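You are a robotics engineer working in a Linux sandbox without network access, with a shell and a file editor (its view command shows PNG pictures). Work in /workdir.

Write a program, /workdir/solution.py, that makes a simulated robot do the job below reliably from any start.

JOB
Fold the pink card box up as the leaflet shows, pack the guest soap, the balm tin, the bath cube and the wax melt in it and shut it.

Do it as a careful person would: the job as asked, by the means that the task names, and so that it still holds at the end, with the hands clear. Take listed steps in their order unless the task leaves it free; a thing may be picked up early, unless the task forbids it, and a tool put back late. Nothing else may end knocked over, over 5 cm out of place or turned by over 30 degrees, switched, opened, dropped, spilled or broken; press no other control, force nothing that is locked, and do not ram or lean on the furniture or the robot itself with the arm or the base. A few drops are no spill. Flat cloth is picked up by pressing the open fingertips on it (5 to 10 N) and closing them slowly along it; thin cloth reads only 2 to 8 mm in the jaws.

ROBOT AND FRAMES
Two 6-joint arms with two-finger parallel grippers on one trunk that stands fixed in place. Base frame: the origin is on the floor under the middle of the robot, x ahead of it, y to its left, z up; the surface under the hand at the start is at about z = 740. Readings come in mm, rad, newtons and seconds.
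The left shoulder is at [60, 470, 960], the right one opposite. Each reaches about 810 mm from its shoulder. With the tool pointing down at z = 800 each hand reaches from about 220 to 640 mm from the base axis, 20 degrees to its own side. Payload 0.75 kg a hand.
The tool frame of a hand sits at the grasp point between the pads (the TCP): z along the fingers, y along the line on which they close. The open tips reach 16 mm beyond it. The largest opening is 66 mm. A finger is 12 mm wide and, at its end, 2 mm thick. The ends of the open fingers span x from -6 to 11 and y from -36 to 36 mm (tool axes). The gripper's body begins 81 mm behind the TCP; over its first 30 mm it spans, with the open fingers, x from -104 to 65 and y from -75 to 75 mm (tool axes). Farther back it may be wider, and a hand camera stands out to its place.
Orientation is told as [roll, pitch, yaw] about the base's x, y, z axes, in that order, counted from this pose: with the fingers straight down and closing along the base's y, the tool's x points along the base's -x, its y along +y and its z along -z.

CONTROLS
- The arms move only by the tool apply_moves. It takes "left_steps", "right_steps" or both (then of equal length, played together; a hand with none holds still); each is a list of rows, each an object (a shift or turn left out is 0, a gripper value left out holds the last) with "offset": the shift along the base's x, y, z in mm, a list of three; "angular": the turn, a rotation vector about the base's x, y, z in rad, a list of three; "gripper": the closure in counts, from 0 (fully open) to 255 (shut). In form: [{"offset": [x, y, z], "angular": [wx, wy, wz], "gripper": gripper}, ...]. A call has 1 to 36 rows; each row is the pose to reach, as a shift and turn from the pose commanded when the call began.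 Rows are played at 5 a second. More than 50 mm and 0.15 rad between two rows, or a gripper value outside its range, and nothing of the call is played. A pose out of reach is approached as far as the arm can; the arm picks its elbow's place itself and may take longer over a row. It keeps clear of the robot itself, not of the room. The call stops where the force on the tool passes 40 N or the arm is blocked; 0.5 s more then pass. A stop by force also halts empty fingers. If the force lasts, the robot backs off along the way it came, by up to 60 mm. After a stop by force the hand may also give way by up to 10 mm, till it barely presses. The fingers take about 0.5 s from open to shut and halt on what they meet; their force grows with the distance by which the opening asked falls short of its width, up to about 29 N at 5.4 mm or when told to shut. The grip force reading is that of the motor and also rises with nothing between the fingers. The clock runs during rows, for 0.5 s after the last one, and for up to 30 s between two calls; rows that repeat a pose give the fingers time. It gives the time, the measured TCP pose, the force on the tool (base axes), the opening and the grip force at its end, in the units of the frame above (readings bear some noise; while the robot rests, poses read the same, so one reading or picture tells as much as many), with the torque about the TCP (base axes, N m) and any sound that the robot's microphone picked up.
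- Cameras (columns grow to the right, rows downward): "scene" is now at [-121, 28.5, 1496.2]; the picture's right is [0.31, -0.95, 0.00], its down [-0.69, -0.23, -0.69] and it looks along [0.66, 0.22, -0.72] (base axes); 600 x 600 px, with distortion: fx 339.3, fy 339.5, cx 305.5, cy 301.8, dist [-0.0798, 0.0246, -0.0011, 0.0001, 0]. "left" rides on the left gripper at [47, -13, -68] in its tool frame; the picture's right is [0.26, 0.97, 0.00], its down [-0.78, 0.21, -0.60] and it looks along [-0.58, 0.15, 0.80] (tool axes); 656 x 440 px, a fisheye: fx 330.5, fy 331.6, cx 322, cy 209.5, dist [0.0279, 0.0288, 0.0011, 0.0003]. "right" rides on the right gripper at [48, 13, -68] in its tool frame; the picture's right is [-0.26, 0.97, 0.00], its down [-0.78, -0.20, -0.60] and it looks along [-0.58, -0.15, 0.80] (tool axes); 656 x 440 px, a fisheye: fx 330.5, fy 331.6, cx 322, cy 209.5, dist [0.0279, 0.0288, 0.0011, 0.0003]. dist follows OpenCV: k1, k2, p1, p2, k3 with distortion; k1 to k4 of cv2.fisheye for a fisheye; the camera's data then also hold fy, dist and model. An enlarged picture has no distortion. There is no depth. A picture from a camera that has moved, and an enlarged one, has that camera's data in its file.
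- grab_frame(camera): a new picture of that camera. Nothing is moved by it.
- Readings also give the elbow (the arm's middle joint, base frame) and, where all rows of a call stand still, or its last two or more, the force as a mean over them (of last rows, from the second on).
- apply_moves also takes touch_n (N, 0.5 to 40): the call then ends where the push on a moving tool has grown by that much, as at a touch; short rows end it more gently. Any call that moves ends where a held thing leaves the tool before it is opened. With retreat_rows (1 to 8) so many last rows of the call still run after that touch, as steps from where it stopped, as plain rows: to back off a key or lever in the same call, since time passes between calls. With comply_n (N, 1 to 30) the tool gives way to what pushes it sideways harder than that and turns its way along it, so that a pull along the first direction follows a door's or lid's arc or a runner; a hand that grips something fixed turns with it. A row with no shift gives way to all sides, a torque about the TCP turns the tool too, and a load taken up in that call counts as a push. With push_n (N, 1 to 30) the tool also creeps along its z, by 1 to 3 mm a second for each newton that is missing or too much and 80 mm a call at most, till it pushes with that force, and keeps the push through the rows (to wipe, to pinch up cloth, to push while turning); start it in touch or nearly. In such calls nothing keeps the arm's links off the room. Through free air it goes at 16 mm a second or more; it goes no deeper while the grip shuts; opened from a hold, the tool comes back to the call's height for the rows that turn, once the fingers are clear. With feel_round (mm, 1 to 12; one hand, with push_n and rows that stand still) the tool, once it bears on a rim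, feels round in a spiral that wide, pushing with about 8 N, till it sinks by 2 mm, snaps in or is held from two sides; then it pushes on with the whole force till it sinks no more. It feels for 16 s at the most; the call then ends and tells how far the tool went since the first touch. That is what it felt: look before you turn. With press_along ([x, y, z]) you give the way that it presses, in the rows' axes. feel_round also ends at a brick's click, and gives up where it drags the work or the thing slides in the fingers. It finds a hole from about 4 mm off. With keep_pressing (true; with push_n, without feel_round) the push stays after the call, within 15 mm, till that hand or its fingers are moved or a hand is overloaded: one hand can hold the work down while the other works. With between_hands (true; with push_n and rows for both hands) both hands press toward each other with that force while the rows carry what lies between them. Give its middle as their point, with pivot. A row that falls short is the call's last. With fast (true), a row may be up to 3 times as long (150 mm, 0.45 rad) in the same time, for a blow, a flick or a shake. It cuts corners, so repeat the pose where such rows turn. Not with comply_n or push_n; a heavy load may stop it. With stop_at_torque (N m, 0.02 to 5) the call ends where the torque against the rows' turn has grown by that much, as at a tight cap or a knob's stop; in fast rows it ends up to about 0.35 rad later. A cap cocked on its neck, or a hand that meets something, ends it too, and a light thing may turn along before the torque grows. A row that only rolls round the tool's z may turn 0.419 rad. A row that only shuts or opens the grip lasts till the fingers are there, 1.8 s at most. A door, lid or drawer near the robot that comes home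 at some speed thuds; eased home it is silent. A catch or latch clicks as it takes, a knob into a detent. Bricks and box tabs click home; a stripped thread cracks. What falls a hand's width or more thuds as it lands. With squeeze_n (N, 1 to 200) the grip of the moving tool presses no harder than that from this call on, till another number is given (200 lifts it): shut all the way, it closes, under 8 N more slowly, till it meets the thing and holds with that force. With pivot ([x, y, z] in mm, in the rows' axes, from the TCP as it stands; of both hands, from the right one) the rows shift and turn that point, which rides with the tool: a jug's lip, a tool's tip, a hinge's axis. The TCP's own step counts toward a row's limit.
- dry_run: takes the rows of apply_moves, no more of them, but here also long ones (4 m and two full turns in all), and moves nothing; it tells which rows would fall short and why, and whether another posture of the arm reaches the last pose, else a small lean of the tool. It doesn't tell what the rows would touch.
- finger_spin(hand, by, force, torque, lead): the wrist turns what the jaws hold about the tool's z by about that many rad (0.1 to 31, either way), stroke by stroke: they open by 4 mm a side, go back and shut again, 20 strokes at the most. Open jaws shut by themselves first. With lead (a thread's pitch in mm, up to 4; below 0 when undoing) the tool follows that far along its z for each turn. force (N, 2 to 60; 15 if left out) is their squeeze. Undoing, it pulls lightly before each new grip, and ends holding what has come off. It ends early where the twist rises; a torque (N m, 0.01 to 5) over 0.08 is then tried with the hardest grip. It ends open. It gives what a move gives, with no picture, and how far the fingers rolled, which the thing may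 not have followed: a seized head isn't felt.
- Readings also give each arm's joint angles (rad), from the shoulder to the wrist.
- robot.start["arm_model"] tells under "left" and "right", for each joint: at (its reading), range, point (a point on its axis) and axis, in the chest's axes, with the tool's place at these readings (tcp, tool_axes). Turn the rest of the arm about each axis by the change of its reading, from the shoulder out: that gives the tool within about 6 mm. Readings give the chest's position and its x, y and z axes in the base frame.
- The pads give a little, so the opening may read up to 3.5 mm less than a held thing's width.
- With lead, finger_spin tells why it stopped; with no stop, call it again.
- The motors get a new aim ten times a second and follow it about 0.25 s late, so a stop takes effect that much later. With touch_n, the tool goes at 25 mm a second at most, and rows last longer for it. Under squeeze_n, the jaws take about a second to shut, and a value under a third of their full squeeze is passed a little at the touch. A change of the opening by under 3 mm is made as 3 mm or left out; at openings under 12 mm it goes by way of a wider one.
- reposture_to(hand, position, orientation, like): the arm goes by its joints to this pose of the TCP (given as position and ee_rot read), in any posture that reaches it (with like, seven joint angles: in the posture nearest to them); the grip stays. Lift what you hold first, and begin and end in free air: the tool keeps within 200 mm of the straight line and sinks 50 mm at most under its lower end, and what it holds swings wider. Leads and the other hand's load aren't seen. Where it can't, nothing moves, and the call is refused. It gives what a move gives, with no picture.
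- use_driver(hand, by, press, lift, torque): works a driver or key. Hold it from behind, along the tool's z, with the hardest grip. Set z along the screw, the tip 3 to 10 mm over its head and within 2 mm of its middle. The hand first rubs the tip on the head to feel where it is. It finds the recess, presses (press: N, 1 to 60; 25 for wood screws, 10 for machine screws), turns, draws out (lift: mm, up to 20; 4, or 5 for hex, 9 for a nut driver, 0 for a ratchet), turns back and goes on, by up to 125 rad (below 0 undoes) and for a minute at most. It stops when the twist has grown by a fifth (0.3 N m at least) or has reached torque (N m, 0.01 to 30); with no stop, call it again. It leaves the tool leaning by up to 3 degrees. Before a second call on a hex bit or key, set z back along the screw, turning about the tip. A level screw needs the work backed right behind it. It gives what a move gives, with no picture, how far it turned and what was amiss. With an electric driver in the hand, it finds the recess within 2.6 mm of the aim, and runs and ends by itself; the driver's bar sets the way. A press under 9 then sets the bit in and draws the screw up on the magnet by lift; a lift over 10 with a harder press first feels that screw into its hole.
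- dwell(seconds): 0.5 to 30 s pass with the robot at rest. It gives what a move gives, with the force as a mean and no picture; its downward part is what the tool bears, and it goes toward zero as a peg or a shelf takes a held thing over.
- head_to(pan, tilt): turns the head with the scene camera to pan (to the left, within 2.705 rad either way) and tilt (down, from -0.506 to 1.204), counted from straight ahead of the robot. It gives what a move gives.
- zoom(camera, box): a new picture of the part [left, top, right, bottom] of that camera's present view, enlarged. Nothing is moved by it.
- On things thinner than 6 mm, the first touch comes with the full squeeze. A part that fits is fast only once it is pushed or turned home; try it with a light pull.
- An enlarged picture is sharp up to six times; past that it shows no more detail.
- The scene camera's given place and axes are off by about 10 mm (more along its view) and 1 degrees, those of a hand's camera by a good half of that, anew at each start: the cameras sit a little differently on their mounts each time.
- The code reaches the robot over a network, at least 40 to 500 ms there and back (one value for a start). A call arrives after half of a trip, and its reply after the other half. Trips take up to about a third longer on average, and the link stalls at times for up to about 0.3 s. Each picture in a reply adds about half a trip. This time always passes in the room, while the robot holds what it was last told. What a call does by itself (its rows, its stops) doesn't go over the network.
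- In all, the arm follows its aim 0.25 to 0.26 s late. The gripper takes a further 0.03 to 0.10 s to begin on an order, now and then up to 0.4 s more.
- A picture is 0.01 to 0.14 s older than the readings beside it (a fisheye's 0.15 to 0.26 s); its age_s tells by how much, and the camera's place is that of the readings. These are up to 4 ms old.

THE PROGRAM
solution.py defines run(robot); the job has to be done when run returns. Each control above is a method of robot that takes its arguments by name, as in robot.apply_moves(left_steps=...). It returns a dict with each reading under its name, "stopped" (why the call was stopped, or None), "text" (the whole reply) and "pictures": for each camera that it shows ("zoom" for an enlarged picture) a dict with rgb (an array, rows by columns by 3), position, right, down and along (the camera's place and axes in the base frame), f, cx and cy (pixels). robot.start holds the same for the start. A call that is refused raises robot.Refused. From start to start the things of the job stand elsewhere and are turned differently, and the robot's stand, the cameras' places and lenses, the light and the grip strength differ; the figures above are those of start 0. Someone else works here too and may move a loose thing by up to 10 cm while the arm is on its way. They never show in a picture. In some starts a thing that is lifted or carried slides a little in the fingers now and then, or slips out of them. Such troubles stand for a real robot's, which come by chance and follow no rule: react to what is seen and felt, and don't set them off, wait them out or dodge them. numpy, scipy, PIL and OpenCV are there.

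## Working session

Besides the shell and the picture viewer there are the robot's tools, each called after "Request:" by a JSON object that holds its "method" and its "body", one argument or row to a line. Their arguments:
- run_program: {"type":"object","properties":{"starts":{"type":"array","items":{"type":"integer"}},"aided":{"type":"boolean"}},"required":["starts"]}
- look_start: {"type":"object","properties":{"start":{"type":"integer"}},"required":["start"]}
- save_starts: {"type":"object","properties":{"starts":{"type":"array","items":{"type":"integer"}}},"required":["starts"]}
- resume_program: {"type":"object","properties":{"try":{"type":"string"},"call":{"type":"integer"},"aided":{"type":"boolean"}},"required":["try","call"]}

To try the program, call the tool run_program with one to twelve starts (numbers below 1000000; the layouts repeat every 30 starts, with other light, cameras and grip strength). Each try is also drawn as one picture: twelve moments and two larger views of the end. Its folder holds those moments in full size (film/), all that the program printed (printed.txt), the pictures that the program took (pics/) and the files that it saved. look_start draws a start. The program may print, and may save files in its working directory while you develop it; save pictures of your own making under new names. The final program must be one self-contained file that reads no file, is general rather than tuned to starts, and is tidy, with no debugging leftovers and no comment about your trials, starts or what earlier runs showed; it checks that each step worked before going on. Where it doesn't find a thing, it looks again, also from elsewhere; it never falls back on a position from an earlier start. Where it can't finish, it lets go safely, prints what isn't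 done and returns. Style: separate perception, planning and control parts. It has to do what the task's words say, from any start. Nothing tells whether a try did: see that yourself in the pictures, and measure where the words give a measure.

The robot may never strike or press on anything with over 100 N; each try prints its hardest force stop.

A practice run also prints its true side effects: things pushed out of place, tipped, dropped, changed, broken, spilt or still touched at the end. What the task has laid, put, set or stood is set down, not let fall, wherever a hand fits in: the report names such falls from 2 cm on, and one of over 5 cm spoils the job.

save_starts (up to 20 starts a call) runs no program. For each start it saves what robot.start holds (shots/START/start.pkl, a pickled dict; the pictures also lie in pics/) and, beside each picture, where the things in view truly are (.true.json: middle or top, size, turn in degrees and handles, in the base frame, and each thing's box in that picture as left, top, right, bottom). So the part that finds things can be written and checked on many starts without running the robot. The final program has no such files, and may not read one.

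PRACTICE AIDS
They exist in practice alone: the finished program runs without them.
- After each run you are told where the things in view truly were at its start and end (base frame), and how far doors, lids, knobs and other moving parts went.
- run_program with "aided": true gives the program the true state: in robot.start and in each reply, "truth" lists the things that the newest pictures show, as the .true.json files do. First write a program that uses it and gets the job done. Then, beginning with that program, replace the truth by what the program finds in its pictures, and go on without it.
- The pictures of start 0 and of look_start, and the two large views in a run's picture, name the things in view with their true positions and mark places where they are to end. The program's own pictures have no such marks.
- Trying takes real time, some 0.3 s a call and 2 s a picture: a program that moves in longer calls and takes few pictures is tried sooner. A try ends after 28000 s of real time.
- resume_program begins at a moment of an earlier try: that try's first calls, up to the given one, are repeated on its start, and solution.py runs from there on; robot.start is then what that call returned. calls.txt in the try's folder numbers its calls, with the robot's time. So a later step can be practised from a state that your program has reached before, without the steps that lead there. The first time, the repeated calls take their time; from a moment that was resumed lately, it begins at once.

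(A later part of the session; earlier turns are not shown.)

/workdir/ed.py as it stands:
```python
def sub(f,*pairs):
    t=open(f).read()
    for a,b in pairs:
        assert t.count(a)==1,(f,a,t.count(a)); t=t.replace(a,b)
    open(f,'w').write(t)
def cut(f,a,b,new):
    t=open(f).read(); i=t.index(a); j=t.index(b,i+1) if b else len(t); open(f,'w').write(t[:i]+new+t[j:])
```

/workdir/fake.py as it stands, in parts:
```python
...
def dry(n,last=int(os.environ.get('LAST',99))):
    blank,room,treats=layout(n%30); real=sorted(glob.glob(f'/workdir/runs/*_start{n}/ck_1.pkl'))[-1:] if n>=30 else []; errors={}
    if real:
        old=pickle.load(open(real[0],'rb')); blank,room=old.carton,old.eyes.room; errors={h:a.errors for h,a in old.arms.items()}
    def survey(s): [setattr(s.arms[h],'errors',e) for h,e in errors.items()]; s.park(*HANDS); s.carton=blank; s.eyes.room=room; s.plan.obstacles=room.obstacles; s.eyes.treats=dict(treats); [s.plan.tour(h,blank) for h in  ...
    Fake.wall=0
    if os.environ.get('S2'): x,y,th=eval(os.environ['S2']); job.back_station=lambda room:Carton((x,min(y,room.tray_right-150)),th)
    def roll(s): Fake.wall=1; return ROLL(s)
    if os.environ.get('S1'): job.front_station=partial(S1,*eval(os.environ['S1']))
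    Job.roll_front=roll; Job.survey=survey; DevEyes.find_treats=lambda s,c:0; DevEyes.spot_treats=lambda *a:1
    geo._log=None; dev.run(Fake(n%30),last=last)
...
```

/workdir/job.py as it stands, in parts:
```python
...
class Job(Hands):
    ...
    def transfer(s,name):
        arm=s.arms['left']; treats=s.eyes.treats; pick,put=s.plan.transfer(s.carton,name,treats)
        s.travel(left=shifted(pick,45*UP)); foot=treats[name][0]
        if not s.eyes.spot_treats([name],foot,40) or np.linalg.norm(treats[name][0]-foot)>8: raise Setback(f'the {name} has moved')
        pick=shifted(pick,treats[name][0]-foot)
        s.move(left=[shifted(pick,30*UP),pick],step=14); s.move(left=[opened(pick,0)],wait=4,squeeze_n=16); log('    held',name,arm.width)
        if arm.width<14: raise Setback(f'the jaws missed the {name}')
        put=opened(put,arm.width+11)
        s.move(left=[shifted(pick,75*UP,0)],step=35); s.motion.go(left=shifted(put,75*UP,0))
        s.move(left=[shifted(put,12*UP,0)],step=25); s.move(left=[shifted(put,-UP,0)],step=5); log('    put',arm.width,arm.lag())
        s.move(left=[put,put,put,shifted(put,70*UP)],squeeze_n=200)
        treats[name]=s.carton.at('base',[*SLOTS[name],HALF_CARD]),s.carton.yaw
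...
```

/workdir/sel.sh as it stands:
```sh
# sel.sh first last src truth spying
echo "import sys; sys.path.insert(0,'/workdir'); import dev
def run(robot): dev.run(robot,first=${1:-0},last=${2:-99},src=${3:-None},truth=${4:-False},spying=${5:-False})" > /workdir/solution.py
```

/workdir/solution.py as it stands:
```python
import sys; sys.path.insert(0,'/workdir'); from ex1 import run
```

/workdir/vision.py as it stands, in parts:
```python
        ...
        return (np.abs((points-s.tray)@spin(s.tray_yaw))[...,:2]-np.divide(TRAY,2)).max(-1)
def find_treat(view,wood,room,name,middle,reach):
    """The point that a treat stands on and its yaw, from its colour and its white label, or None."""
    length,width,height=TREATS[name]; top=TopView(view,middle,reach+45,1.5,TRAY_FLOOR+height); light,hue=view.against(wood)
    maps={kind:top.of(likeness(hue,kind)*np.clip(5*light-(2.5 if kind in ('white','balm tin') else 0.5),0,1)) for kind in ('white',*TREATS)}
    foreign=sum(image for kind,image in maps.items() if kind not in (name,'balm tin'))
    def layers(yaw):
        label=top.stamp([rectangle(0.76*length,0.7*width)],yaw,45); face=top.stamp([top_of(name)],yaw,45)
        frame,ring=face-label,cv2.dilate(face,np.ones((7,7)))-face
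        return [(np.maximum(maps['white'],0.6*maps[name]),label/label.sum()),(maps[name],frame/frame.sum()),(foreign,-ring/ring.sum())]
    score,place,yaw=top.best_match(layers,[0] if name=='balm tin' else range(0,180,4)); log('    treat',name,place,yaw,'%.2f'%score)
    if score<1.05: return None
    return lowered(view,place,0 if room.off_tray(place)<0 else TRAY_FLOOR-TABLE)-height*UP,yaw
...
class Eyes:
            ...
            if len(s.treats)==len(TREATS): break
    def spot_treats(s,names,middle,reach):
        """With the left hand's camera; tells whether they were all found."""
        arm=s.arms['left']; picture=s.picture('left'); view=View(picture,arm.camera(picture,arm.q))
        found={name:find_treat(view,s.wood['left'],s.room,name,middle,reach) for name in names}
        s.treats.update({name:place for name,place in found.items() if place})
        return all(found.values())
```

```bash
cd /workdir && python3 - <<'E'
from ed import *
sub('vision.py',("def find_treat(view,wood,room,name,middle,reach):","def find_treat(view,wood,room,name,middle,reach,least=1.05):"),
("    if score<1.05: return None","    if score<least: return None"),
("""    def spot_treats(s,names,middle,reach):
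        \"\"\"With the left hand's camera; tells whether they were all found.\"\"\"""","""    def spot_treats(s,names,middle,reach,**options):
        \"\"\"With the left hand's camera; tells whether they were all found.\"\"\""""),
("find_treat(view,s.wood['left'],s.room,name,middle,reach) for","find_treat(view,s.wood['left'],s.room,name,middle,reach,**options) for"))
sub('job.py',("s.eyes.spot_treats([name],foot,40) or","s.eyes.spot_treats([name],foot,40,least=0.6) or"))
E
cat dev.py; cat fall.sh; cat l.sh; bash sel.sh 0 99 None False False; time bash fall.sh 2>&1 | tail -40
```

```text
# dev only: call counting, checkpoints, truth
import pickle,os,glob,time,traceback
import job,vision
from job import *
NAMES={'right side':'near side','left side':'far side','right front ear':'near front ear','left front ear':'far front ear','right back ear':'near back ear','left back ear':'far back ear','right lid wing':'near wing','left lid wing':'far wing','lid flap':'flap'}
SHORT={'base':'tilt','front wall':'F','wall top':'T','inner wall':'I','back wall':'B','lid':'L','flap':'P',**{k:''.join(w[0] for w in k.split()) for k in PANELS if k[:3] in('far','nea')}}
PIVOT={'near wing':(-92.1,-209.3),'far wing':(92.1,-209.3)}
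class Counted:
    def __init__(s,robot,n=0): s.robot=robot; s.n=n; s.start=robot.start; s.Refused=robot.Refused; s.truth=None; s.time=0; s.high={}; s.forces={}
    def __getattr__(s,k):
        f=getattr(s.robot,k)
        def g(**kw):
            s.n+=1; r=f(**kw); s.time=r.get('time_s',s.time)
            if k in('zoom','grab_frame'): s.truth=r.get('truth')
            if k=='apply_moves' and 'left_contact_force' in r:
                s.forces={h:np.array(r[h+'_contact_force']) for h in HANDS}
                for h,f_ in s.forces.items():
                    size=np.linalg.norm(f_)
                    if size>31 and abs(size-s.high.get(h,0))>2: log(f'  F{s.n}{h[0]}={size:.0f}'); s.high[h]=size
                    if size<25: s.high[h]=0
            for l in r['text'].split('\n'):
                if k=='apply_moves' and not l.startswith(('left_','right_','time_s','chest','head pan','stops so far')) and 'joints allow' not in l and l: log('  text:',l[:200])
            return r
        return g
def from_truth(truth,old):
    """-> carton, names seen"""
    ang=dict(old.angles); P=[];Q=[]
    T={NAMES.get(t['name'][14:],t['name'][14:]):t for t in truth if t['name'].startswith('pink card box')}
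    for k,t in T.items():
        if 'now' in t: ang[k]=t['now']
    c=Carton((0,0),0,{**ang,'base':0})
    for k,t in T.items():
        if k=='': P.append(c.centre); Q.append(t['centre'])
        elif 'pivot' in t and (PANELS[k][0]=='base' or PANELS[k][0] in T): P.append(c.at(PANELS[k][0],[*PIVOT.get(k,PANELS[k][1]),0])); Q.append(t['pivot'])
    if len(P)<4: return old.bent(ang),set(T)
    P=np.array(P,float)-c.centre;Q=np.array(Q,float); U,_,V=np.linalg.svd((Q-Q.mean(0)).T@(P-P.mean(0))); R=U@np.diag([1,1,np.linalg.det(U@V)])@V
    t=Q.mean(0)-R@P.mean(0); yaw=np.degrees(np.arctan2(R[1,0],R[0,0])); tilt=np.degrees(np.arcsin(R[2,1])); tilt=tilt if tilt>3.5 else 0
    c=Carton((0,0),yaw,{**ang,'base':tilt}); c=c.moved(t[:2]-c.centre[:2],yaw); c.lift=t[2]-c.centre[2]
    return c,set(T)
def show(c,old=None):
    return f"({c.place[0]:.0f},{c.place[1]:.0f},{c.yaw:.1f}) "+' '.join(f"{SHORT[k]}={v:.0f}" for k,v in c.angles.items() if abs(v-(old.angles[k] if old else 0))>2.4)
def differ(a,b,seen=()):
    d=a.place-b.place; dy=wrap(a.yaw-b.yaw)
    return (f"d({d[0]:.1f},{d[1]:.1f},{dy:.1f}) " if np.abs(d).max()>1.5 or abs(dy)>.7 else '')+' '.join(f"{SHORT[k]}{v-b.angles[k]:+.0f}" for k,v in a.angles.items() if (k in seen or k=='base') and abs(v-b.angles[k])>(3.5 if k in('lid','base') else 6))
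class Sure:
    doubt=dict.fromkeys(PANELS,0); share=1
class DevEyes(Eyes):
    use_truth=False; gauge=None; last=None; true=None
    def close_view(s,*a):
        s.view=Eyes.close_view(s,*a); return s.view
    def settle(s,*a):
        c=Eyes.settle(s,*a); r=s.room
        log('  room edge',r.edge,'leaflet',r.leaflet,'tray',r.tray,r.tray_yaw,'right %.0f'%r.tray_right,show(c))
        if s.robot.truth: s.gauge=(from_truth(s.robot.truth,c)[0],c); s.true=c; log('  gauge',differ(*s.gauge))
        return c
    def truly(s,expected):
        a,b=s.gauge; t,seen=from_truth(s.robot.truth,s.true.bent({k:expected.angles[k] for k in expected.angles if s.last is None or expected.angles[k]!=s.last.angles[k]}))
        s.true=t if len(seen)<3 else t.moved(b.place+spin(b.yaw-a.yaw)[:2,:2]@(t.place-a.place),t.yaw+b.yaw-a.yaw); return s.true,seen
    def track(s,expected,loose):
        if not hasattr(s,'fixed'): s.fixed={'base'}
        if type(s.robot.robot).__name__=='Fake': s.tracker=Sure(); return expected.bent({k:expected.angles[k]-4 for k in BACK[:2] if k in loose and 24<expected.angles[k]<28})
        t0=time.time()
        c=Eyes.track(s,expected,loose); note=('q%.2f'%s.tracker.share if s.tracker.share<.9 else '')+''.join(f' {SHORT[k]}~' for k in loose if s.tracker.doubt[k]>6 and len(loose)<9 and k not in FRONT)
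        view=s.view; t=seen=None
        if s.robot.truth and s.gauge: t,seen=s.truly(expected)
        with open('looks.pkl','ab') as f: pickle.dump(dict(n=s.robot.n,picture={k:v for k,v in view.picture.items() if k!='rgb'},camera=view.camera,expected=expected,loose=dict(loose),fixed=set(s.fixed),true=t,seen=seen,got=c,hands={h:(*a.true_pose(a.q),a.width) for h,a in s.arms.items()}),f)
        log('   ',s.robot.n,show(c,s.last),('ERR '+differ(c,t,seen) if t and differ(c,t,seen) else ''),note); s.last=c
        return c
def spy(s):
    if s.eyes.gauge: s.robot_.zoom(camera='scene',box=[150,150,450,450]); log('      spy',' '.join(f"{t['name'][14:]}={t['now']:.0f}" for t in s.robot_.truth if t['name'][14:] in(('back wall','lid','lid flap') if s.carton.angles['front wall']>80 else FRONT)))
job.Eyes=DevEyes
def link(j,robot): j.plan.__dict__.setdefault('latest',{}); j.plan.__dict__.setdefault('refused',Counter()); j.robot_=j.motion.robot=j.eyes.robot=robot
def run(robot,first=0,last=99,src=None,truth=False,spying=False):
    robot=Counted(robot); DevEyes.use_truth=truth
    if spying: job.spy=spy
    if isinstance(src,dict): n=int(os.getcwd().split('start')[-1]); run_,first=src[n]; src=f'{run_}_start{n}'
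    if src:
        j=pickle.load(open(glob.glob(f'/workdir/runs/{src}*/ck_{first}.pkl')[0],'rb')); robot.n=j.n
        if isinstance(j.holding,set): j.holding={h:[(0,-55),(0,-45)] for h in j.holding}; j.station=(front_station(j.eyes.room),j.slide_blank)
    else: j=Job(robot)
    for i,step in enumerate([*j.steps(),None] if 0 else each(j)):
        if i<first: continue
        j.n=robot.n; link(j,None); j.eyes.view=j.eyes.tracker=None; pickle.dump(j,open(f'ck_{i}.pkl','wb')); link(j,robot)
        log('==',i,'call',robot.n,'t',robot.time)
        if i==last or step is None: break
        try: step()
        except Unfinished as e: log('!! UNFINISHED',e); j.get_clear(); break
        except Exception: log(traceback.format_exc()); raise
def each(j):
    yield from j.steps()
    yield None
export OMP_NUM_THREADS=1 OPENBLAS_NUM_THREADS=1; cd /workdir
python3 fake.py $(seq 0 2 28) > tmp/fa.txt 2>&1 &
python3 fake.py $(seq 1 2 29) > tmp/fb.txt 2>&1; wait; cat tmp/fa.txt tmp/fb.txt | sort -n | cut -c1-200 | sed 's/ cpu [0-9]*//'
# l.sh RUNGLOB [from step] [to step]
for d in $(ls -d /workdir/runs/$1*); do echo "#### $(basename $d)"
awk -v a=${2:-0} -v b=${3:-99} '/^== /{s=$2} s>=a && s<=b' $d/log.txt | grep -v "^  plan.*margin [1-3][0-9]$" | sed 's/^ *//; s/ call / c/; s/\.\([0-9]\)[0-9]\{3,\}/.\1/g; s/  */ /g; s/\[ /[/g; s/ \]/]/g' | tr '\n' '@' | sed 's/@\([^=]\)/ ; \1/g' | tr '@' '\n'; done
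    if w[0]=='==': step=w[1]; T=w[-1]
    if w[0]=='==': step=w[1]; T=w[-1]
    step()
    step()
    try: dry(n)
    try: dry(n)
    try: step()
    try: step()
    try: step(); s.leeway=55
    try: step(); s.leeway=55
    yield lambda:s.achieve('packing the treats',partial(s.at_station,s.pack),lambda:len(s.packed()),4,4,tries=7)
    yield lambda:s.achieve('packing the treats',partial(s.at_station,s.pack),lambda:len(s.packed()),4,4,tries=7)
    ~~~~^^
    ~~~~^^
  File "/workdir/dev.py", line 86, in run
  File "/workdir/dev.py", line 86, in run
  File "/workdir/fake.py", line 41, in dry
  File "/workdir/fake.py", line 41, in dry
  File "/workdir/fake.py", line 45, in <module>
  File "/workdir/fake.py", line 45, in <module>
  File "/workdir/fake.py", line 50, in <module>
  File "/workdir/fake.py", line 50, in <module>
  File "/workdir/job.py", line 112, in at_station
  File "/workdir/job.py", line 112, in at_station
  File "/workdir/job.py", line 257, in transfer
  File "/workdir/job.py", line 257, in transfer
  File "/workdir/job.py", line 278, in pack
  File "/workdir/job.py", line 278, in pack
  File "/workdir/job.py", line 312, in <lambda>
  File "/workdir/job.py", line 312, in <lambda>
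  File "/workdir/job.py", line 90, in achieve
  File "/workdir/job.py", line 90, in achieve
IndexError: list index out of range
IndexError: list index out of range
Traceback (most recent call last):
Traceback (most recent call last):
Traceback (most recent call last):
Traceback (most recent call last):
TypeError: dry.<locals>.<lambda>() got an unexpected keyword argument 'least'
TypeError: dry.<locals>.<lambda>() got an unexpected keyword argument 'least'
real	0m6.408s
user	0m11.507s
sys	0m0.184s
```

```bash
cd /workdir && cat fake.py && sed -i 's/spot_treats=lambda \*a:/spot_treats=lambda *a,**k:/' fake.py && grep -n spot_treats fake.py
```

```text
# offline dry run with a perfectly tracking arm (checks reach and typos):  fake.py LAYOUT...
import sys,pickle,os; sys.path.insert(0,'/workdir')
import dev,job,geo
from dev import *
from core import *
from scipy.spatial.transform import Rotation as Rot
class Fake:
    fake=1; wall=0
    class Refused(Exception): pass
    def __init__(s,n):
        s.start=pickle.load(open(f'/workdir/shots/{n}/start.pkl','rb')); s.r=dict(s.start,text='',stopped=None,time_s=0)
        s.a={h:Arm(h,s.start) for h in HANDS}; s.cmd={h:s.a[h].sent for h in HANDS}; s.soft=0
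    def apply_moves(s,**k):
        s.soft=k.get('squeeze_n',s.soft)
        for h in HANDS:
            if h+'_steps' not in k: continue
            p0,R0=s.cmd[h]; a=s.a[h]; row=k[h+'_steps'][-1]; p,R=p0+row['offset'],turn(row['angular'])@R0; a.q=a.chain.inverse(p,R)
            assert all(0<=r['gripper']<=255 for r in k[h+'_steps'])
            s.cmd[h]=(p,R); a.q=a.q+SAG*a.chain.weight(a.q); q=np.zeros(7); q[JOINTS]=a.q; p,R=a.chain.forward(a.q)[:2]
            s.r[h+'_joint angles']=q; s.r[h+'_position']=p; s.r[h+'_ee_rot']=Rot.from_matrix(R@DOWNWARD.T).as_euler('xyz'); s.r[h+'_width']=max(38 if s.soft==16 else 8.5 if Fake.wall and h=='left' else 2,66*(1-row['gripper']/255)); n=len(k[h+'_steps'])
        s.r['time_s']=round(s.r['time_s']+.2*n+.8,1)
        return dict(s.r,text='heard: click, click' if s.soft==9 else '')
    def dwell(s,**k): return dict(s.r)
ROLL=Job.roll_front
def layout(n):
    import json
    st=pickle.load(open(f'/workdir/shots/{n}/start.pkl','rb')); L=pickle.load(open('/workdir/tmp/layouts2.pkl','rb')); return L[n]
def S1(yaw,xmin,dx,dy,dyaw,room):
    ahead,left,_=Carton((0,0),yaw).surface().max(0)
    return Carton((dx+min(max(room.edge+100,xmin),room.leaflet-ahead-4),dy+min(-40,room.tray_right-left-9)),yaw+dyaw)
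def dry(n,last=int(os.environ.get('LAST',99))):
    blank,room,treats=layout(n%30); real=sorted(glob.glob(f'/workdir/runs/*_start{n}/ck_1.pkl'))[-1:] if n>=30 else []; errors={}
    if real:
        old=pickle.load(open(real[0],'rb')); blank,room=old.carton,old.eyes.room; errors={h:a.errors for h,a in old.arms.items()}
    def survey(s): [setattr(s.arms[h],'errors',e) for h,e in errors.items()]; s.park(*HANDS); s.carton=blank; s.eyes.room=room; s.plan.obstacles=room.obstacles; s.eyes.treats=dict(treats); [s.plan.tour(h,blank) for h in HANDS]
    Fake.wall=0
    if os.environ.get('S2'): x,y,th=eval(os.environ['S2']); job.back_station=lambda room:Carton((x,min(y,room.tray_right-150)),th)
    def roll(s): Fake.wall=1; return ROLL(s)
    if os.environ.get('S1'): job.front_station=partial(S1,*eval(os.environ['S1']))
    Job.roll_front=roll; Job.survey=survey; DevEyes.find_treats=lambda s,c:0; DevEyes.spot_treats=lambda *a:1
    geo._log=None; dev.run(Fake(n%30),last=last)
if __name__=='__main__':
    for n in map(int,sys.argv[1:]):
        os.makedirs(f'/workdir/tmp/f{n}',exist_ok=True); os.chdir(f'/workdir/tmp/f{n}'); t=time.time()
        try: dry(n)
        except Exception: traceback.print_exc()
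        step=0; out=[]
        for l in open('log.txt'):
            w=l.split()
            if w[0]=='==': step=w[1]; T=w[-1]
            elif w[0]=='plan' and int(w[-1])<int(os.environ.get('M',8)): out.append(f'{step}{w[1][0]}:{w[-1]}')
            elif w[0]=='!!': out.append(f"{step}:{' '.join(w[1:])}".replace('SETBACK the ','').replace(' hand has',''))
        print(n,'T',T,'cpu %.0f'%(time.time()-t),' | '.join(dict.fromkeys(out)),flush=True)
40:    Job.roll_front=roll; Job.survey=survey; DevEyes.find_treats=lambda s,c:0; DevEyes.spot_treats=lambda *a,**k:1
```

```bash
cd /workdir && sed -i 's/spot_treats=lambda \*a:1/spot_treats=lambda *a,**k:1/' fake.py; time bash fall.sh 2>&1 | tail -40
```

```text
0 T 598.4 
1 T 598.4 20l:7
2 T 571.2 20l:4
3 T 589.8 
4 T 587.2 
5 T 586.6 
6 T 601.0 
7 T 585.8 
8 T 3.6 1l:4 | 1:hands have no room to drag the blank | 1:UNFINISHED moving the carton into reach
9 T 599.2 
10 T 597.8 
11 T 569.6 
12 T 573.4 20l:4
13 T 587.2 
14 T 568.8 
15 T 590.4 20l:5
16 T 593.6 
17 T 588.6 
18 T 577.4 
19 T 599.8 
20 T 579.4 
21 T 599.2 
22 T 599.0 
23 T 590.0 
24 T 598.0 
25 T 590.6 
26 T 600.4 
27 T 596.4 
28 T 584.2 
29 T 586.0 
real	1m58.413s
user	3m44.918s
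sys	0m0.434s
```

```bash
cd /workdir && bash sel.sh 0 99 None False False && cat solution.py && nproc
```

```text
import sys; sys.path.insert(0,'/workdir'); import dev
def run(robot): dev.run(robot,first=0,last=99,src=None,truth=False,spying=False)
2
```

Request:
{"method": "run_program", "body": {
  "starts": [51,52,53,54,55,56],
  "aided": true
}}

```text
start 51: the program ran to its end; ended at 686 s after 298 calls; force stops 0; side effects: none; picture: runs/101_start51/film.png
truly, at the start (base frame, mm): pink card box middle [479.0, -20.0, 741.0], turned -173.0 degrees; guest soap middle [389.0, 281.0, 757.0], turned -87.0 degrees; pink card box inside top [479.0, -22.0, 743.0], turned -173.0 degrees; balm tin middle [456.0, 258.0, 755.0], turned -91.0 degrees; bath cube middle [523.0, 286.0, 758.0], turned -98.0 degrees; wax melt middle [590.0, 264.0, 755.0], turned -85.0 degrees; pink card box right side middle [358.0, -35.0, 741.0], turned to 0.0 degrees (shut 90.0, open 0.0); pink card box right front ear middle [344.0, 72.0, 741.0], turned to -0.0 degrees (shut 90.0, open 0.0); treat tray middle [488.0, 263.0, 745.0], turned -91.0 degrees; pink card box right back ear middle [371.0, -141.0, 741.0], turned to 0.0 degrees (shut 90.0, open 0.0); pink card box inner wall middle [458.0, 143.0, 741.0], turned to -0.0 degrees (shut 90.0, open 0.0); pink card box wall top middle [462.0, 115.0, 741.0], turned to -0.0 degrees (shut 90.0, open 0.0); pink card box front wall middle [465.0, 87.0, 741.0], turned to -0.0 degrees (shut 90.0, open 0.0); pink card box back wall middle [492.0, -126.0, 741.0], turned to -0.0 degrees (shut 90.0, open 0.0); pink card box right lid wing middle [395.0, -245.0, 741.0], turned to 0.0 degrees (shut 90.0, open 0.0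); pink card box left front ear middle [586.0, 102.0, 741.0], turned to -0.0 degrees (shut 90.0, open 0.0)
truly, at the end (base frame, mm): pink card box middle [410.0, 8.0, 741.0], turned 158.0 degrees; wax melt middle [380.0, 46.0, 752.0], turned -117.0 degrees; treat tray middle [488.0, 263.0, 745.0], turned -91.0 degrees; blue jeans middle [681.0, -565.0, 780.0], its own corners (two of the hem, then the upper outer ends) [[550.0, -588.0, 785.0], [656.0, -664.0, 769.0], [760.0, -664.0, 746.0], [707.0, -566.0, 750.0]], the middle of its top edge [765.0, -579.0, 745.0], 22% lying open; orders basket middle [685.0, -565.0, 782.0], turned 0.0 degrees; purple t-shirt middle [675.0, 494.0, 780.0], its own corners (two of the hem, then the upper outer ends) [[671.0, 414.0, 746.0], [652.0, 489.0, 745.0], [773.0, 510.0, 745.0], [602.0, 433.0, 747.0]], the middle of its top edge [727.0, 584.0, 745.0], 17% lying open; pink card box wall top middle [438.0, 81.0, 793.0], turned to 81.1 degrees (shut 90.0, open 0.0); pink card box back wall middle [379.0, -69.0, 767.0], turned to 87.5 degrees (shut 90.0, open 0.0); returns basket middle [685.0, 485.0, 782.0], turned 0.0 degrees; pink card box front wall middle [440.0, 84.0, 767.0], turned to 89.6 degrees (shut 90.0, open 0.0); pink card box inner wall middle [437.0, 78.0, 768.0], turned to 99.3 degrees (shut 90.0, open 0.0); pink card box lid flap middle [436.0, 74.0, 770.0], turned to 85.6 degrees (shut 90.0, open 0.0); pink card box right side middle [320.0, 44.0, 767.0], turned to 89.3 degrees (shut 90.0, open 0.0); pink card box right lid wing middle [322.0, 38.0, 772.0], turned to 89.2 degrees (shut 90.0, open 0.0); pink card box right back ear middle [317.0, -40.0, 767.0], turned to 89.7 degrees (shut 90.0, open 0.0)
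truly, parts that move: pink card box right side turns from 90 (shut) to 0 (open) degrees: 0 at the start, 0 to 160.9 on the way, 89.3 at the end; pink card box right front ear turns from 90 (shut) to 0 (open) degrees: -0 at the start, -77.3 to 148.5 on the way, 89.6 at the end; pink card box right back ear turns from 90 (shut) to 0 (open) degrees: 0 at the start, -77.3 to 162.3 on the way, 89.7 at the end; pink card box inner wall turns from 90 (shut) to 0 (open) degrees: -0 at the start, -0 to 111.1 on the way, 99.3 at the end; pink card box wall top turns from 90 (shut) to 0 (open) degrees: -0 at the start, -0.1 to 96.5 on the way, 81.1 at the end; pink card box front wall turns from 90 (shut) to 0 (open) degrees: -0 at the start, -0.1 to 92.1 on the way, 89.6 at the end; pink card box back wall turns from 90 (shut) to 0 (open) degrees: -0 at the start, -3.3 to 87.5 on the way, 87.5 at the end; pink card box right lid wing turns from 90 (shut) to 0 (open) degrees: 0 at the start, 0 to 172 on the way, 89.2 at the end

start 52: the program ran to its end; ended at 790 s after 303 calls; force stops 1, the hardest at 40 N; side effects: none; picture: runs/101_start52/film.png
truly, at the start (base frame, mm): pink card box middle [472.0, -4.0, 741.0], turned 179.0 degrees; guest soap middle [379.0, 281.0, 757.0], turned -88.0 degrees; pink card box inside top [472.0, -6.0, 743.0], turned 179.0 degrees; balm tin middle [446.0, 256.0, 755.0], turned -92.0 degrees; bath cube middle [513.0, 284.0, 758.0], turned -99.0 degrees; wax melt middle [581.0, 261.0, 755.0], turned -86.0 degrees; pink card box right side middle [350.0, -2.0, 741.0], turned to 0.0 degrees (shut 90.0, open 0.0); pink card box right front ear middle [352.0, 106.0, 741.0], turned to -0.0 degrees (shut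 90.0, open 0.0); pink card box right back ear middle [348.0, -108.0, 741.0], turned to 0.0 degrees (shut 90.0, open 0.0); treat tray middle [479.0, 261.0, 745.0], turned -92.0 degrees; pink card box front wall middle [474.0, 103.0, 741.0], turned to -0.0 degrees (shut 90.0, open 0.0); pink card box back wall middle [470.0, -111.0, 741.0], turned to -0.0 degrees (shut 90.0, open 0.0); pink card box wall top middle [475.0, 132.0, 741.0], turned to -0.0 degrees (shut 90.0, open 0.0); pink card box right lid wing middle [356.0, -214.0, 741.0], turned to 0.0 degrees (shut 90.0, open 0.0); pink card box inner wall middle [475.0, 160.0, 741.0], turned to -0.0 degrees (shut 90.0, open 0.0); purple t-shirt middle [675.0, 494.0, 780.0], its own corners (two of the hem, then the upper outer ends) [[671.0, 414.0, 746.0], [652.0, 489.0, 745.0], [773.0, 510.0, 745.0], [602.0, 433.0, 747.0]], the middle of its top edge [727.0, 584.0, 745.0], 17% lying open
truly, at the end (base frame, mm): pink card box middle [407.0, 6.0, 741.0], turned 158.0 degrees; guest soap middle [356.0, -10.0, 754.0], turned -115.0 degrees; wax melt middle [379.0, 45.0, 752.0], turned -111.0 degrees; treat tray middle [479.0, 261.0, 745.0], turned -92.0 degrees; blue jeans middle [681.0, -565.0, 780.0], its own corners (two of the hem, then the upper outer ends) [[550.0, -588.0, 785.0], [656.0, -664.0, 769.0], [760.0, -664.0, 746.0], [707.0, -566.0, 750.0]], the middle of its top edge [765.0, -579.0, 745.0], 22% lying open; pink card box wall top middle [437.0, 79.0, 793.0], turned to 81.1 degrees (shut 90.0, open 0.0); purple t-shirt middle [675.0, 494.0, 780.0], its own corners (two of the hem, then the upper outer ends) [[671.0, 414.0, 746.0], [652.0, 489.0, 745.0], [773.0, 510.0, 745.0], [602.0, 433.0, 747.0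]], the middle of its top edge [727.0, 584.0, 745.0], 17% lying open; pink card box left back ear middle [441.0, -93.0, 767.0], turned to 89.4 degrees (shut 90.0, open 0.0); orders basket middle [685.0, -565.0, 782.0], turned 0.0 degrees; pink card box front wall middle [438.0, 82.0, 767.0], turned to 89.5 degrees (shut 90.0, open 0.0); pink card box back wall middle [376.0, -71.0, 767.0], turned to 87.6 degrees (shut 90.0, open 0.0); pink card box inner wall middle [435.0, 75.0, 768.0], turned to 98.4 degrees (shut 90.0, open 0.0); returns basket middle [685.0, 485.0, 782.0], turned 0.0 degrees; pink card box lid flap middle [434.0, 71.0, 768.0], turned to 85.6 degrees (shut 90.0, open 0.0); pink card box right side middle [318.0, 42.0, 767.0], turned to 89.5 degrees (shut 90.0, open 0.0); pink card box right lid wing middle [320.0, 36.0, 771.0], turned to 88.7 degrees (shut 90.0, open 0.0)
truly, parts that move: pink card box right side turns from 90 (shut) to 0 (open) degrees: 0 at the start, 0 to 161 on the way, 89.5 at the end; pink card box right front ear turns from 90 (shut) to 0 (open) degrees: -0 at the start, -78.1 to 150 on the way, 89.6 at the end; pink card box right back ear turns from 90 (shut) to 0 (open) degrees: 0 at the start, -78.1 to 162.4 on the way, 89.6 at the end; pink card box front wall turns from 90 (shut) to 0 (open) degrees: -0 at the start, -0 to 92.1 on the way, 89.5 at the end; pink card box back wall turns from 90 (shut) to 0 (open) degrees: -0 at the start, -2.5 to 87.6 on the way, 87.6 at the end; pink card box wall top turns from 90 (shut) to 0 (open) degrees: -0 at the start, -0.1 to 97.1 on the way, 81.1 at the end; pink card box right lid wing turns from 90 (shut) to 0 (open) degrees: 0 at the start, 0 to 169 on the way, 88.7 at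 the end; pink card box inner wall turns from 90 (shut) to 0 (open) degrees: -0 at the start, -0 to 110.9 on the way, 98.4 at the end

start 53: the program ran to its end; ended at 662 s after 294 calls; force stops 0; side effects: none; picture: runs/101_start53/film.png
truly, at the start (base frame, mm): pink card box middle [446.0, 29.0, 741.0], turned -178.0 degrees; guest soap middle [512.0, 289.0, 757.0], turned 85.0 degrees; pink card box inside top [446.0, 28.0, 743.0], turned -178.0 degrees; balm tin middle [449.0, 322.0, 755.0], turned 81.0 degrees; bath cube middle [379.0, 303.0, 758.0], turned 74.0 degrees; wax melt middle [315.0, 333.0, 755.0], turned 87.0 degrees; pink card box right side middle [324.0, 25.0, 741.0], turned to 0.0 degrees (shut 90.0, open 0.0); pink card box right front ear middle [320.0, 133.0, 741.0], turned to -0.0 degrees (shut 90.0, open 0.0); pink card box right back ear middle [328.0, -82.0, 741.0], turned to 0.0 degrees (shut 90.0, open 0.0); pink card box front wall middle [442.0, 137.0, 741.0], turned to -0.0 degrees (shut 90.0, open 0.0); pink card box wall top middle [441.0, 165.0, 741.0], turned to -0.0 degrees (shut 90.0, open 0.0); pink card box back wall middle [450.0, -78.0, 741.0], turned to -0.0 degrees (shut 90.0, open 0.0); pink card box inner wall middle [440.0, 194.0, 741.0], turned to -0.0 degrees (shut 90.0, open 0.0); treat tray middle [416.0, 321.0, 745.0], turned 81.0 degrees; pink card box right lid wing middle [342.0, -187.0, 741.0], turned to 0.0 degrees (shut 90.0, open 0.0); pink card box lid middle [453.0, -180.0, 741.0], turned to 0.0 degrees (shut 90.0, open 0.0)
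truly, at the end (base frame, mm): pink card box middle [403.0, 6.0, 741.0], turned 156.0 degrees; guest soap middle [351.0, -8.0, 754.0], turned 67.0 degrees; pink card box inside top [402.0, 4.0, 743.0], turned 156.0 degrees; balm tin middle [449.0, 322.0, 755.0], turned 81.0 degrees; bath cube middle [379.0, 303.0, 758.0], turned 74.0 degrees; wax melt middle [315.0, 333.0, 755.0], turned 87.0 degrees; pink card box lid flap middle [301.0, -227.0, 875.0], turned to 42.9 degrees (shut 90.0, open 0.0); treat tray middle [416.0, 321.0, 745.0], turned 81.0 degrees; pink card box left lid wing middle [415.0, -196.0, 826.0], turned to 90.9 degrees (shut 90.0, open 0.0); pink card box lid middle [327.0, -168.0, 809.0], turned to 12.5 degrees (shut 90.0, open 0.0); blue jeans middle [631.0, -515.0, 780.0], its own corners (two of the hem, then the upper outer ends) [[500.0, -538.0, 785.0], [606.0, -614.0, 769.0], [710.0, -614.0, 746.0], [657.0, -516.0, 750.0]], the middle of its top edge [715.0, -529.0, 745.0], 22% lying open; pink card box right lid wing middle [246.0, -122.0, 826.0], turned to 89.0 degrees (shut 90.0, open 0.0); orders basket middle [635.0, -515.0, 782.0], turned 0.0 degrees; purple t-shirt middle [625.0, 544.0, 780.0], its own corners (two of the hem, then the upper outer ends) [[621.0, 464.0, 746.0], [602.0, 539.0, 745.0], [723.0, 560.0, 745.0], [552.0, 483.0, 747.0]], the middle of its top edge [677.0, 634.0, 745.0], 17% lying open; pink card box right front ear middle [372.0, 105.0, 768.0], turned to 89.6 degrees (shut 90.0, open 0.0); returns basket middle [635.0, 535.0, 782.0], turned 0.0 degrees
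truly, parts that move: pink card box right side turns from 90 (shut) to 0 (open) degrees: 0 at the start, 0 to 160.7 on the way, 88.7 at the end; pink card box right front ear turns from 90 (shut) to 0 (open) degrees: -0 at the start, -76.7 to 146.1 on the way, 89.6 at the end; pink card box right back ear turns from 90 (shut) to 0 (open) degrees: 0 at the start, -76.6 to 162.6 on the way, 84.1 at the end; pink card box front wall turns from 90 (shut) to 0 (open) degrees: -0 at the start, -0.2 to 92.1 on the way, 89.5 at the end; pink card box wall top turns from 90 (shut) to 0 (open) degrees: -0 at the start, -0.1 to 96.4 on the way, 79.7 at the end; pink card box back wall turns from 90 (shut) to 0 (open) degrees: -0 at the start, -2.7 to 43.9 on the way, 24.4 at the end; pink card box inner wall turns from 90 (shut) to 0 (open) degrees: -0 at the start, -0 to 112.1 on the way, 99.4 at the end; pink card box right lid wing turns from 90 (shut) to 0 (open) degrees: 0 at the start, 0 to 171.8 on the way, 89 at the end

start 54: the program ran to its end; ended at 884 s after 350 calls; force stops 0; side effects: none; picture: runs/101_start54/film.png
truly, at the start (base frame, mm): pink card box middle [457.0, -28.0, 741.0], turned -171.0 degrees; guest soap middle [376.0, 271.0, 757.0], turned -84.0 degrees; pink card box inside top [458.0, -30.0, 743.0], turned -171.0 degrees; balm tin middle [445.0, 251.0, 755.0], turned -88.0 degrees; bath cube middle [510.0, 283.0, 758.0], turned -95.0 degrees; wax melt middle [578.0, 265.0, 755.0], turned -82.0 degrees; pink card box right side middle [337.0, -47.0, 741.0], turned to 0.0 degrees (shut 90.0, open 0.0); treat tray middle [477.0, 258.0, 745.0], turned -88.0 degrees; pink card box right back ear middle [353.0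, -152.0, 741.0], turned to 0.0 degrees (shut 90.0, open 0.0); pink card box right front ear middle [321.0, 60.0, 741.0], turned to -0.0 degrees (shut 90.0, open 0.0); pink card box back wall middle [474.0, -134.0, 741.0], turned to -0.0 degrees (shut 90.0, open 0.0); pink card box inner wall middle [433.0, 134.0, 741.0], turned to -0.0 degrees (shut 90.0, open 0.0); pink card box front wall middle [441.0, 78.0, 741.0], turned to -0.0 degrees (shut 90.0, open 0.0); pink card box right lid wing middle [379.0, -255.0, 741.0], turned to 0.0 degrees (shut 90.0, open 0.0); pink card box wall top middle [437.0, 106.0, 741.0], turned to -0.0 degrees (shut 90.0, open 0.0); pink card box lid middle [489.0, -235.0, 741.0], turned to 0.0 degrees (shut 90.0, open 0.0)
truly, at the end (base frame, mm): pink card box middle [445.0, 49.0, 741.0], turned 164.0 degrees; guest soap middle [397.0, 28.0, 754.0], turned -107.0 degrees; pink card box inside top [445.0, 47.0, 743.0], turned 164.0 degrees; balm tin middle [475.0, 10.0, 752.0], turned -103.0 degrees; bath cube middle [493.0, 64.0, 755.0], turned -109.0 degrees; wax melt middle [415.0, 86.0, 752.0], turned -109.0 degrees; treat tray middle [477.0, 258.0, 745.0], turned -88.0 degrees; pink card box wall top middle [467.0, 124.0, 793.0], turned to 80.7 degrees (shut 90.0, open 0.0); pink card box front wall middle [468.0, 128.0, 767.0], turned to 89.5 degrees (shut 90.0, open 0.0); pink card box inner wall middle [466.0, 121.0, 769.0], turned to 98.4 degrees (shut 90.0, open 0.0); pink card box right side middle [352.0, 76.0, 767.0], turned to 89.2 degrees (shut 90.0, open 0.0); blue jeans middle [681.0, -565.0, 780.0], its own corners (two of the hem, then the upper outer ends) [[550.0, -588.0, 785.0], [656.0, -664.0, 769.0], [760.0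, -664.0, 746.0], [707.0, -566.0, 750.0]], the middle of its top edge [765.0, -579.0, 745.0], 22% lying open; purple t-shirt middle [675.0, 494.0, 780.0], its own corners (two of the hem, then the upper outer ends) [[671.0, 414.0, 746.0], [652.0, 489.0, 745.0], [773.0, 510.0, 745.0], [602.0, 433.0, 747.0]], the middle of its top edge [727.0, 584.0, 745.0], 17% lying open; orders basket middle [685.0, -565.0, 782.0], turned 0.0 degrees; returns basket middle [685.0, 485.0, 782.0], turned 0.0 degrees; pink card box lid middle [418.0, -45.0, 855.0], turned to 53.1 degrees (shut 90.0, open 0.0)
truly, parts that move: pink card box right side turns from 90 (shut) to 0 (open) degrees: 0 at the start, 0 to 160.5 on the way, 89.2 at the end; pink card box right back ear turns from 90 (shut) to 0 (open) degrees: 0 at the start, -76.1 to 162.3 on the way, 89.3 at the end; pink card box right front ear turns from 90 (shut) to 0 (open) degrees: -0 at the start, -76.1 to 148.4 on the way, 89.6 at the end; pink card box back wall turns from 90 (shut) to 0 (open) degrees: -0 at the start, -3.1 to 90.5 on the way, 85.2 at the end; pink card box inner wall turns from 90 (shut) to 0 (open) degrees: -0 at the start, -0 to 110.6 on the way, 98.4 at the end; pink card box front wall turns from 90 (shut) to 0 (open) degrees: -0 at the start, -0 to 92.3 on the way, 89.5 at the end; pink card box right lid wing turns from 90 (shut) to 0 (open) degrees: 0 at the start, 0 to 169.2 on the way, 87.8 at the end; pink card box wall top turns from 90 (shut) to 0 (open) degrees: -0 at the start, -0.1 to 97.7 on the way, 80.7 at the end

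start 55: the program ran to its end; ended at 848 s after 363 calls; force stops 0; side effects: none; picture: runs/101_start55/film.png
truly, at the start (base frame, mm): pink card box middle [461.0, -90.0, 741.0], turned 173.0 degrees; guest soap middle [411.0, 254.0, 757.0], turned -92.0 degrees; pink card box inside top [461.0, -91.0, 743.0], turned 173.0 degrees; balm tin middle [477.0, 225.0, 755.0], turned -96.0 degrees; bath cube middle [545.0, 249.0, 758.0], turned -103.0 degrees; wax melt middle [611.0, 222.0, 755.0], turned -90.0 degrees; treat tray middle [509.0, 228.0, 745.0], turned -96.0 degrees; pink card box right side middle [340.0, -74.0, 741.0], turned to 0.0 degrees (shut 90.0, open 0.0); pink card box right back ear middle [327.0, -180.0, 741.0], turned to 0.0 degrees (shut 90.0, open 0.0); pink card box right front ear middle [354.0, 32.0, 741.0], turned to -0.0 degrees (shut 90.0, open 0.0); purple t-shirt middle [625.0, 444.0, 780.0], its own corners (two of the hem, then the upper outer ends) [[621.0, 364.0, 746.0], [602.0, 439.0, 745.0], [723.0, 460.0, 745.0], [552.0, 383.0, 747.0]], the middle of its top edge [677.0, 534.0, 745.0], 17% lying open; pink card box inner wall middle [482.0, 74.0, 741.0], turned to -0.0 degrees (shut 90.0, open 0.0); returns basket middle [635.0, 435.0, 782.0], turned 0.0 degrees; pink card box back wall middle [448.0, -196.0, 741.0], turned to -0.0 degrees (shut 90.0, open 0.0); pink card box front wall middle [475.0, 17.0, 741.0], turned to -0.0 degrees (shut 90.0, open 0.0); pink card box right lid wing middle [323.0, -286.0, 741.0], turned to 0.0 degrees (shut 90.0, open 0.0)
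truly, at the end (base frame, mm): pink card box middle [402.0, -2.0, 741.0], turned 157.0 degrees; wax melt middle [378.0, 37.0, 752.0], turned -113.0 degrees; treat tray middle [509.0, 228.0, 745.0], turned -96.0 degrees; purple t-shirt middle [625.0, 444.0, 780.0], its own corners (two of the hem, then the upper outer ends) [[621.0, 363.0, 746.0], [602.0, 439.0, 745.0], [723.0, 460.0, 745.0], [552.0, 383.0, 747.0]], the middle of its top edge [677.0, 534.0, 745.0], 17% lying open; returns basket middle [635.0, 435.0, 782.0], turned 0.0 degrees; blue jeans middle [631.0, -615.0, 780.0], its own corners (two of the hem, then the upper outer ends) [[500.0, -638.0, 785.0], [606.0, -714.0, 769.0], [710.0, -714.0, 746.0], [657.0, -616.0, 750.0]], the middle of its top edge [715.0, -629.0, 745.0], 22% lying open; orders basket middle [635.0, -615.0, 782.0], turned 0.0 degrees; pink card box back wall middle [370.0, -79.0, 767.0], turned to 87.5 degrees (shut 90.0, open 0.0); pink card box wall top middle [433.0, 70.0, 793.0], turned to 80.2 degrees (shut 90.0, open 0.0); pink card box front wall middle [434.0, 73.0, 767.0], turned to 89.5 degrees (shut 90.0, open 0.0); pink card box inner wall middle [432.0, 66.0, 769.0], turned to 99.2 degrees (shut 90.0, open 0.0); pink card box lid flap middle [430.0, 62.0, 771.0], turned to 86.7 degrees (shut 90.0, open 0.0); pink card box right back ear middle [309.0, -48.0, 767.0], turned to 89.7 degrees (shut 90.0, open 0.0); pink card box right side middle [313.0, 35.0, 767.0], turned to 89.3 degrees (shut 90.0, open 0.0); pink card box right lid wing middle [316.0, 30.0, 772.0], turned to 89.1 degrees (shut 90.0, open 0.0)
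truly, parts that move: pink card box right side turns from 90 (shut) to 0 (open) degrees: 0 at the start, 0 to 160.2 on the way, 89.3 at the end; pink card box right back ear turns from 90 (shut) to 0 (open) degrees: 0 at the start, -74.4 to 162.3 on the way, 89.7 at the end; pink card box right front ear turns from 90 (shut) to 0 (open) degrees: -0 at the start, -74.4 to 143 on the way, 89.6 at the end; pink card box inner wall turns from 90 (shut) to 0 (open) degrees: -0 at the start, -0 to 111.9 on the way, 99.2 at the end; pink card box back wall turns from 90 (shut) to 0 (open) degrees: -0 at the start, -2.6 to 89 on the way, 87.5 at the end; pink card box front wall turns from 90 (shut) to 0 (open) degrees: -0 at the start, -0.6 to 92.1 on the way, 89.5 at the end; pink card box right lid wing turns from 90 (shut) to 0 (open) degrees: 0 at the start, 0 to 172 on the way, 89.1 at the end; pink card box lid flap turns from 90 (shut) to 0 (open) degrees: 0 at the start, 0 to 100.7 on the way, 86.7 at the end

start 56: the program ran to its end; ended at 851 s after 394 calls; force stops 0; side effects: none; picture: runs/101_start56/film.png
truly, at the start (base frame, mm): pink card box middle [461.0, -64.0, 741.0], turned -177.0 degrees; guest soap middle [386.0, 277.0, 757.0], turned -89.0 degrees; pink card box inside top [461.0, -66.0, 743.0], turned -177.0 degrees; balm tin middle [453.0, 252.0, 755.0], turned -93.0 degrees; bath cube middle [520.0, 279.0, 758.0], turned -100.0 degrees; wax melt middle [587.0, 256.0, 755.0], turned -87.0 degrees; treat tray middle [485.0, 257.0, 745.0], turned -93.0 degrees; pink card box right side middle [339.0, -70.0, 741.0], turned to 0.0 degrees (shut 90.0, open 0.0); pink card box right front ear middle [334.0,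 37.0, 741.0], turned to -0.0 degrees (shut 90.0, open 0.0); pink card box right back ear middle [344.0, -177.0, 741.0], turned to 0.0 degrees (shut 90.0, open 0.0); pink card box front wall middle [456.0, 43.0, 741.0], turned to -0.0 degrees (shut 90.0, open 0.0); pink card box wall top middle [454.0, 72.0, 741.0], turned to -0.0 degrees (shut 90.0, open 0.0); pink card box inner wall middle [453.0, 100.0, 741.0], turned to -0.0 degrees (shut 90.0, open 0.0); pink card box back wall middle [466.0, -171.0, 741.0], turned to -0.0 degrees (shut 90.0, open 0.0); purple t-shirt middle [675.0, 494.0, 780.0], its own corners (two of the hem, then the upper outer ends) [[671.0, 414.0, 746.0], [652.0, 489.0, 745.0], [773.0, 510.0, 745.0], [602.0, 433.0, 747.0]], the middle of its top edge [727.0, 584.0, 745.0], 17% lying open; pink card box right lid wing middle [360.0, -282.0, 741.0], turned to 0.0 degrees (shut 90.0, open 0.0)
truly, at the end (base frame, mm): pink card box middle [403.0, 1.0, 741.0], turned 156.0 degrees; wax melt middle [376.0, 37.0, 762.0], turned -116.0 degrees; treat tray middle [485.0, 257.0, 745.0], turned -93.0 degrees; purple t-shirt middle [675.0, 494.0, 780.0], its own corners (two of the hem, then the upper outer ends) [[671.0, 414.0, 746.0], [652.0, 489.0, 745.0], [773.0, 510.0, 745.0], [602.0, 433.0, 747.0]], the middle of its top edge [727.0, 584.0, 745.0], 17% lying open; pink card box wall top middle [434.0, 73.0, 793.0], turned to 83.4 degrees (shut 90.0, open 0.0); blue jeans middle [681.0, -565.0, 780.0], its own corners (two of the hem, then the upper outer ends) [[550.0, -588.0, 785.0], [656.0, -664.0, 769.0], [760.0, -664.0, 746.0], [707.0, -566.0, 750.0]], the middle of its top edge [765.0, -579.0, 745.0], 22% lying open; pink card box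 back wall middle [369.0, -75.0, 767.0], turned to 87.6 degrees (shut 90.0, open 0.0); orders basket middle [685.0, -565.0, 782.0], turned 0.0 degrees; pink card box front wall middle [436.0, 76.0, 767.0], turned to 89.5 degrees (shut 90.0, open 0.0); returns basket middle [685.0, 485.0, 782.0], turned 0.0 degrees; pink card box inner wall middle [433.0, 69.0, 768.0], turned to 96.1 degrees (shut 90.0, open 0.0); pink card box lid flap middle [431.0, 65.0, 768.0], turned to 85.6 degrees (shut 90.0, open 0.0); pink card box right side middle [314.0, 40.0, 767.0], turned to 89.5 degrees (shut 90.0, open 0.0); pink card box right lid wing middle [316.0, 34.0, 771.0], turned to 87.9 degrees (shut 90.0, open 0.0); pink card box right back ear middle [309.0, -43.0, 767.0], turned to 89.7 degrees (shut 90.0, open 0.0)
truly, parts that move: pink card box right side turns from 90 (shut) to 0 (open) degrees: 0 at the start, 0 to 153.4 on the way, 89.5 at the end; pink card box right front ear turns from 90 (shut) to 0 (open) degrees: -0 at the start, -50.1 to 145.7 on the way, 89.6 at the end; pink card box right back ear turns from 90 (shut) to 0 (open) degrees: 0 at the start, -50.1 to 162.4 on the way, 89.7 at the end; pink card box front wall turns from 90 (shut) to 0 (open) degrees: -0 at the start, -0 to 92.3 on the way, 89.5 at the end; pink card box wall top turns from 90 (shut) to 0 (open) degrees: -0 at the start, -0.3 to 96.4 on the way, 83.4 at the end; pink card box inner wall turns from 90 (shut) to 0 (open) degrees: -0 at the start, -0 to 110 on the way, 96.1 at the end; pink card box back wall turns from 90 (shut) to 0 (open) degrees: -0 at the start, -2.9 to 87.6 on the way, 87.6 at the end; pink card box right lid wing turns from 90 (shut) to 0 (open) degrees: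 0 at the start, 0 to 170.6 on the way, 87.9 at the end
```

```bash
cd /workdir && bash l.sh 100
```

```text
#### 100_start48
grip right 1.8 lag 1.4 ; 29 ; 16 w1.8 [0. -0. -5.] (410,-3,-23.1) F=90 T=82 I=97 L=3 fs=89 ffe=90 fbe=84 fw=54 ns=89 nfe=90 nbe=87 nw=112 |l lag [-1 0 -1] f [-1 1 22] |r lag [-3 -3 -2] f [-5 -9 6] ; 18 w13.0 [4. -2. -10.] (410,-3,-22.7) L=-0 nw=115 |l lag [-1 0 -1] f [0 1 21] |r lag [-5 -4 -6] f [0 6 -4] ; 20 w30.4 [3. -1. -15.] (410,-3,-22.7) nw=142 |l lag [-1 0 -1] f [-1 0 22] |r lag [-6 -4 -5] f [-1 6 0] ; 22 w30.2 [3. -1. -20.] (410,-3,-22.7) nw=165 |l lag [-1 0 -1] f [-2 1 21] |r lag [-5 -4 -6] f [-1 6 2] ; 24 w30.2 [2. -1. -13.] (410,-3,-22.7) nw=149 |l lag [-1 0 -1] f [-1 0 22] |r lag [-4 -4 -6] f [0 7 -2] ; 25 w30.1 [1. -0. -7.] (410,-3,-22.7) nw=130 |l lag [-1 0 -1] f [-2 0 22] |r lag [-4 -4 -4] f [1 6 -3] ; 28 w33.0 [0. 0. 0.] (410,-3,-22.6) L=3 nw=96 |l lag [-1 0 -1] f [-1 -1 22] |r lag [-1 -1 -2] f [2 6 -4] ; 29 w33.0 [0. 0. 0.] (410,-3,-22.7) B=3 L=6 nw=87 |l lag [-1 0 -1] f [-1 0 22] |r lag [0 -1 -2] f [2 6 -5] ; rest (410,-3,-22.6) |l lag [-1 0 -1] f [-1 0 22] |r lag [0 0 1] f [5 2 0]
```

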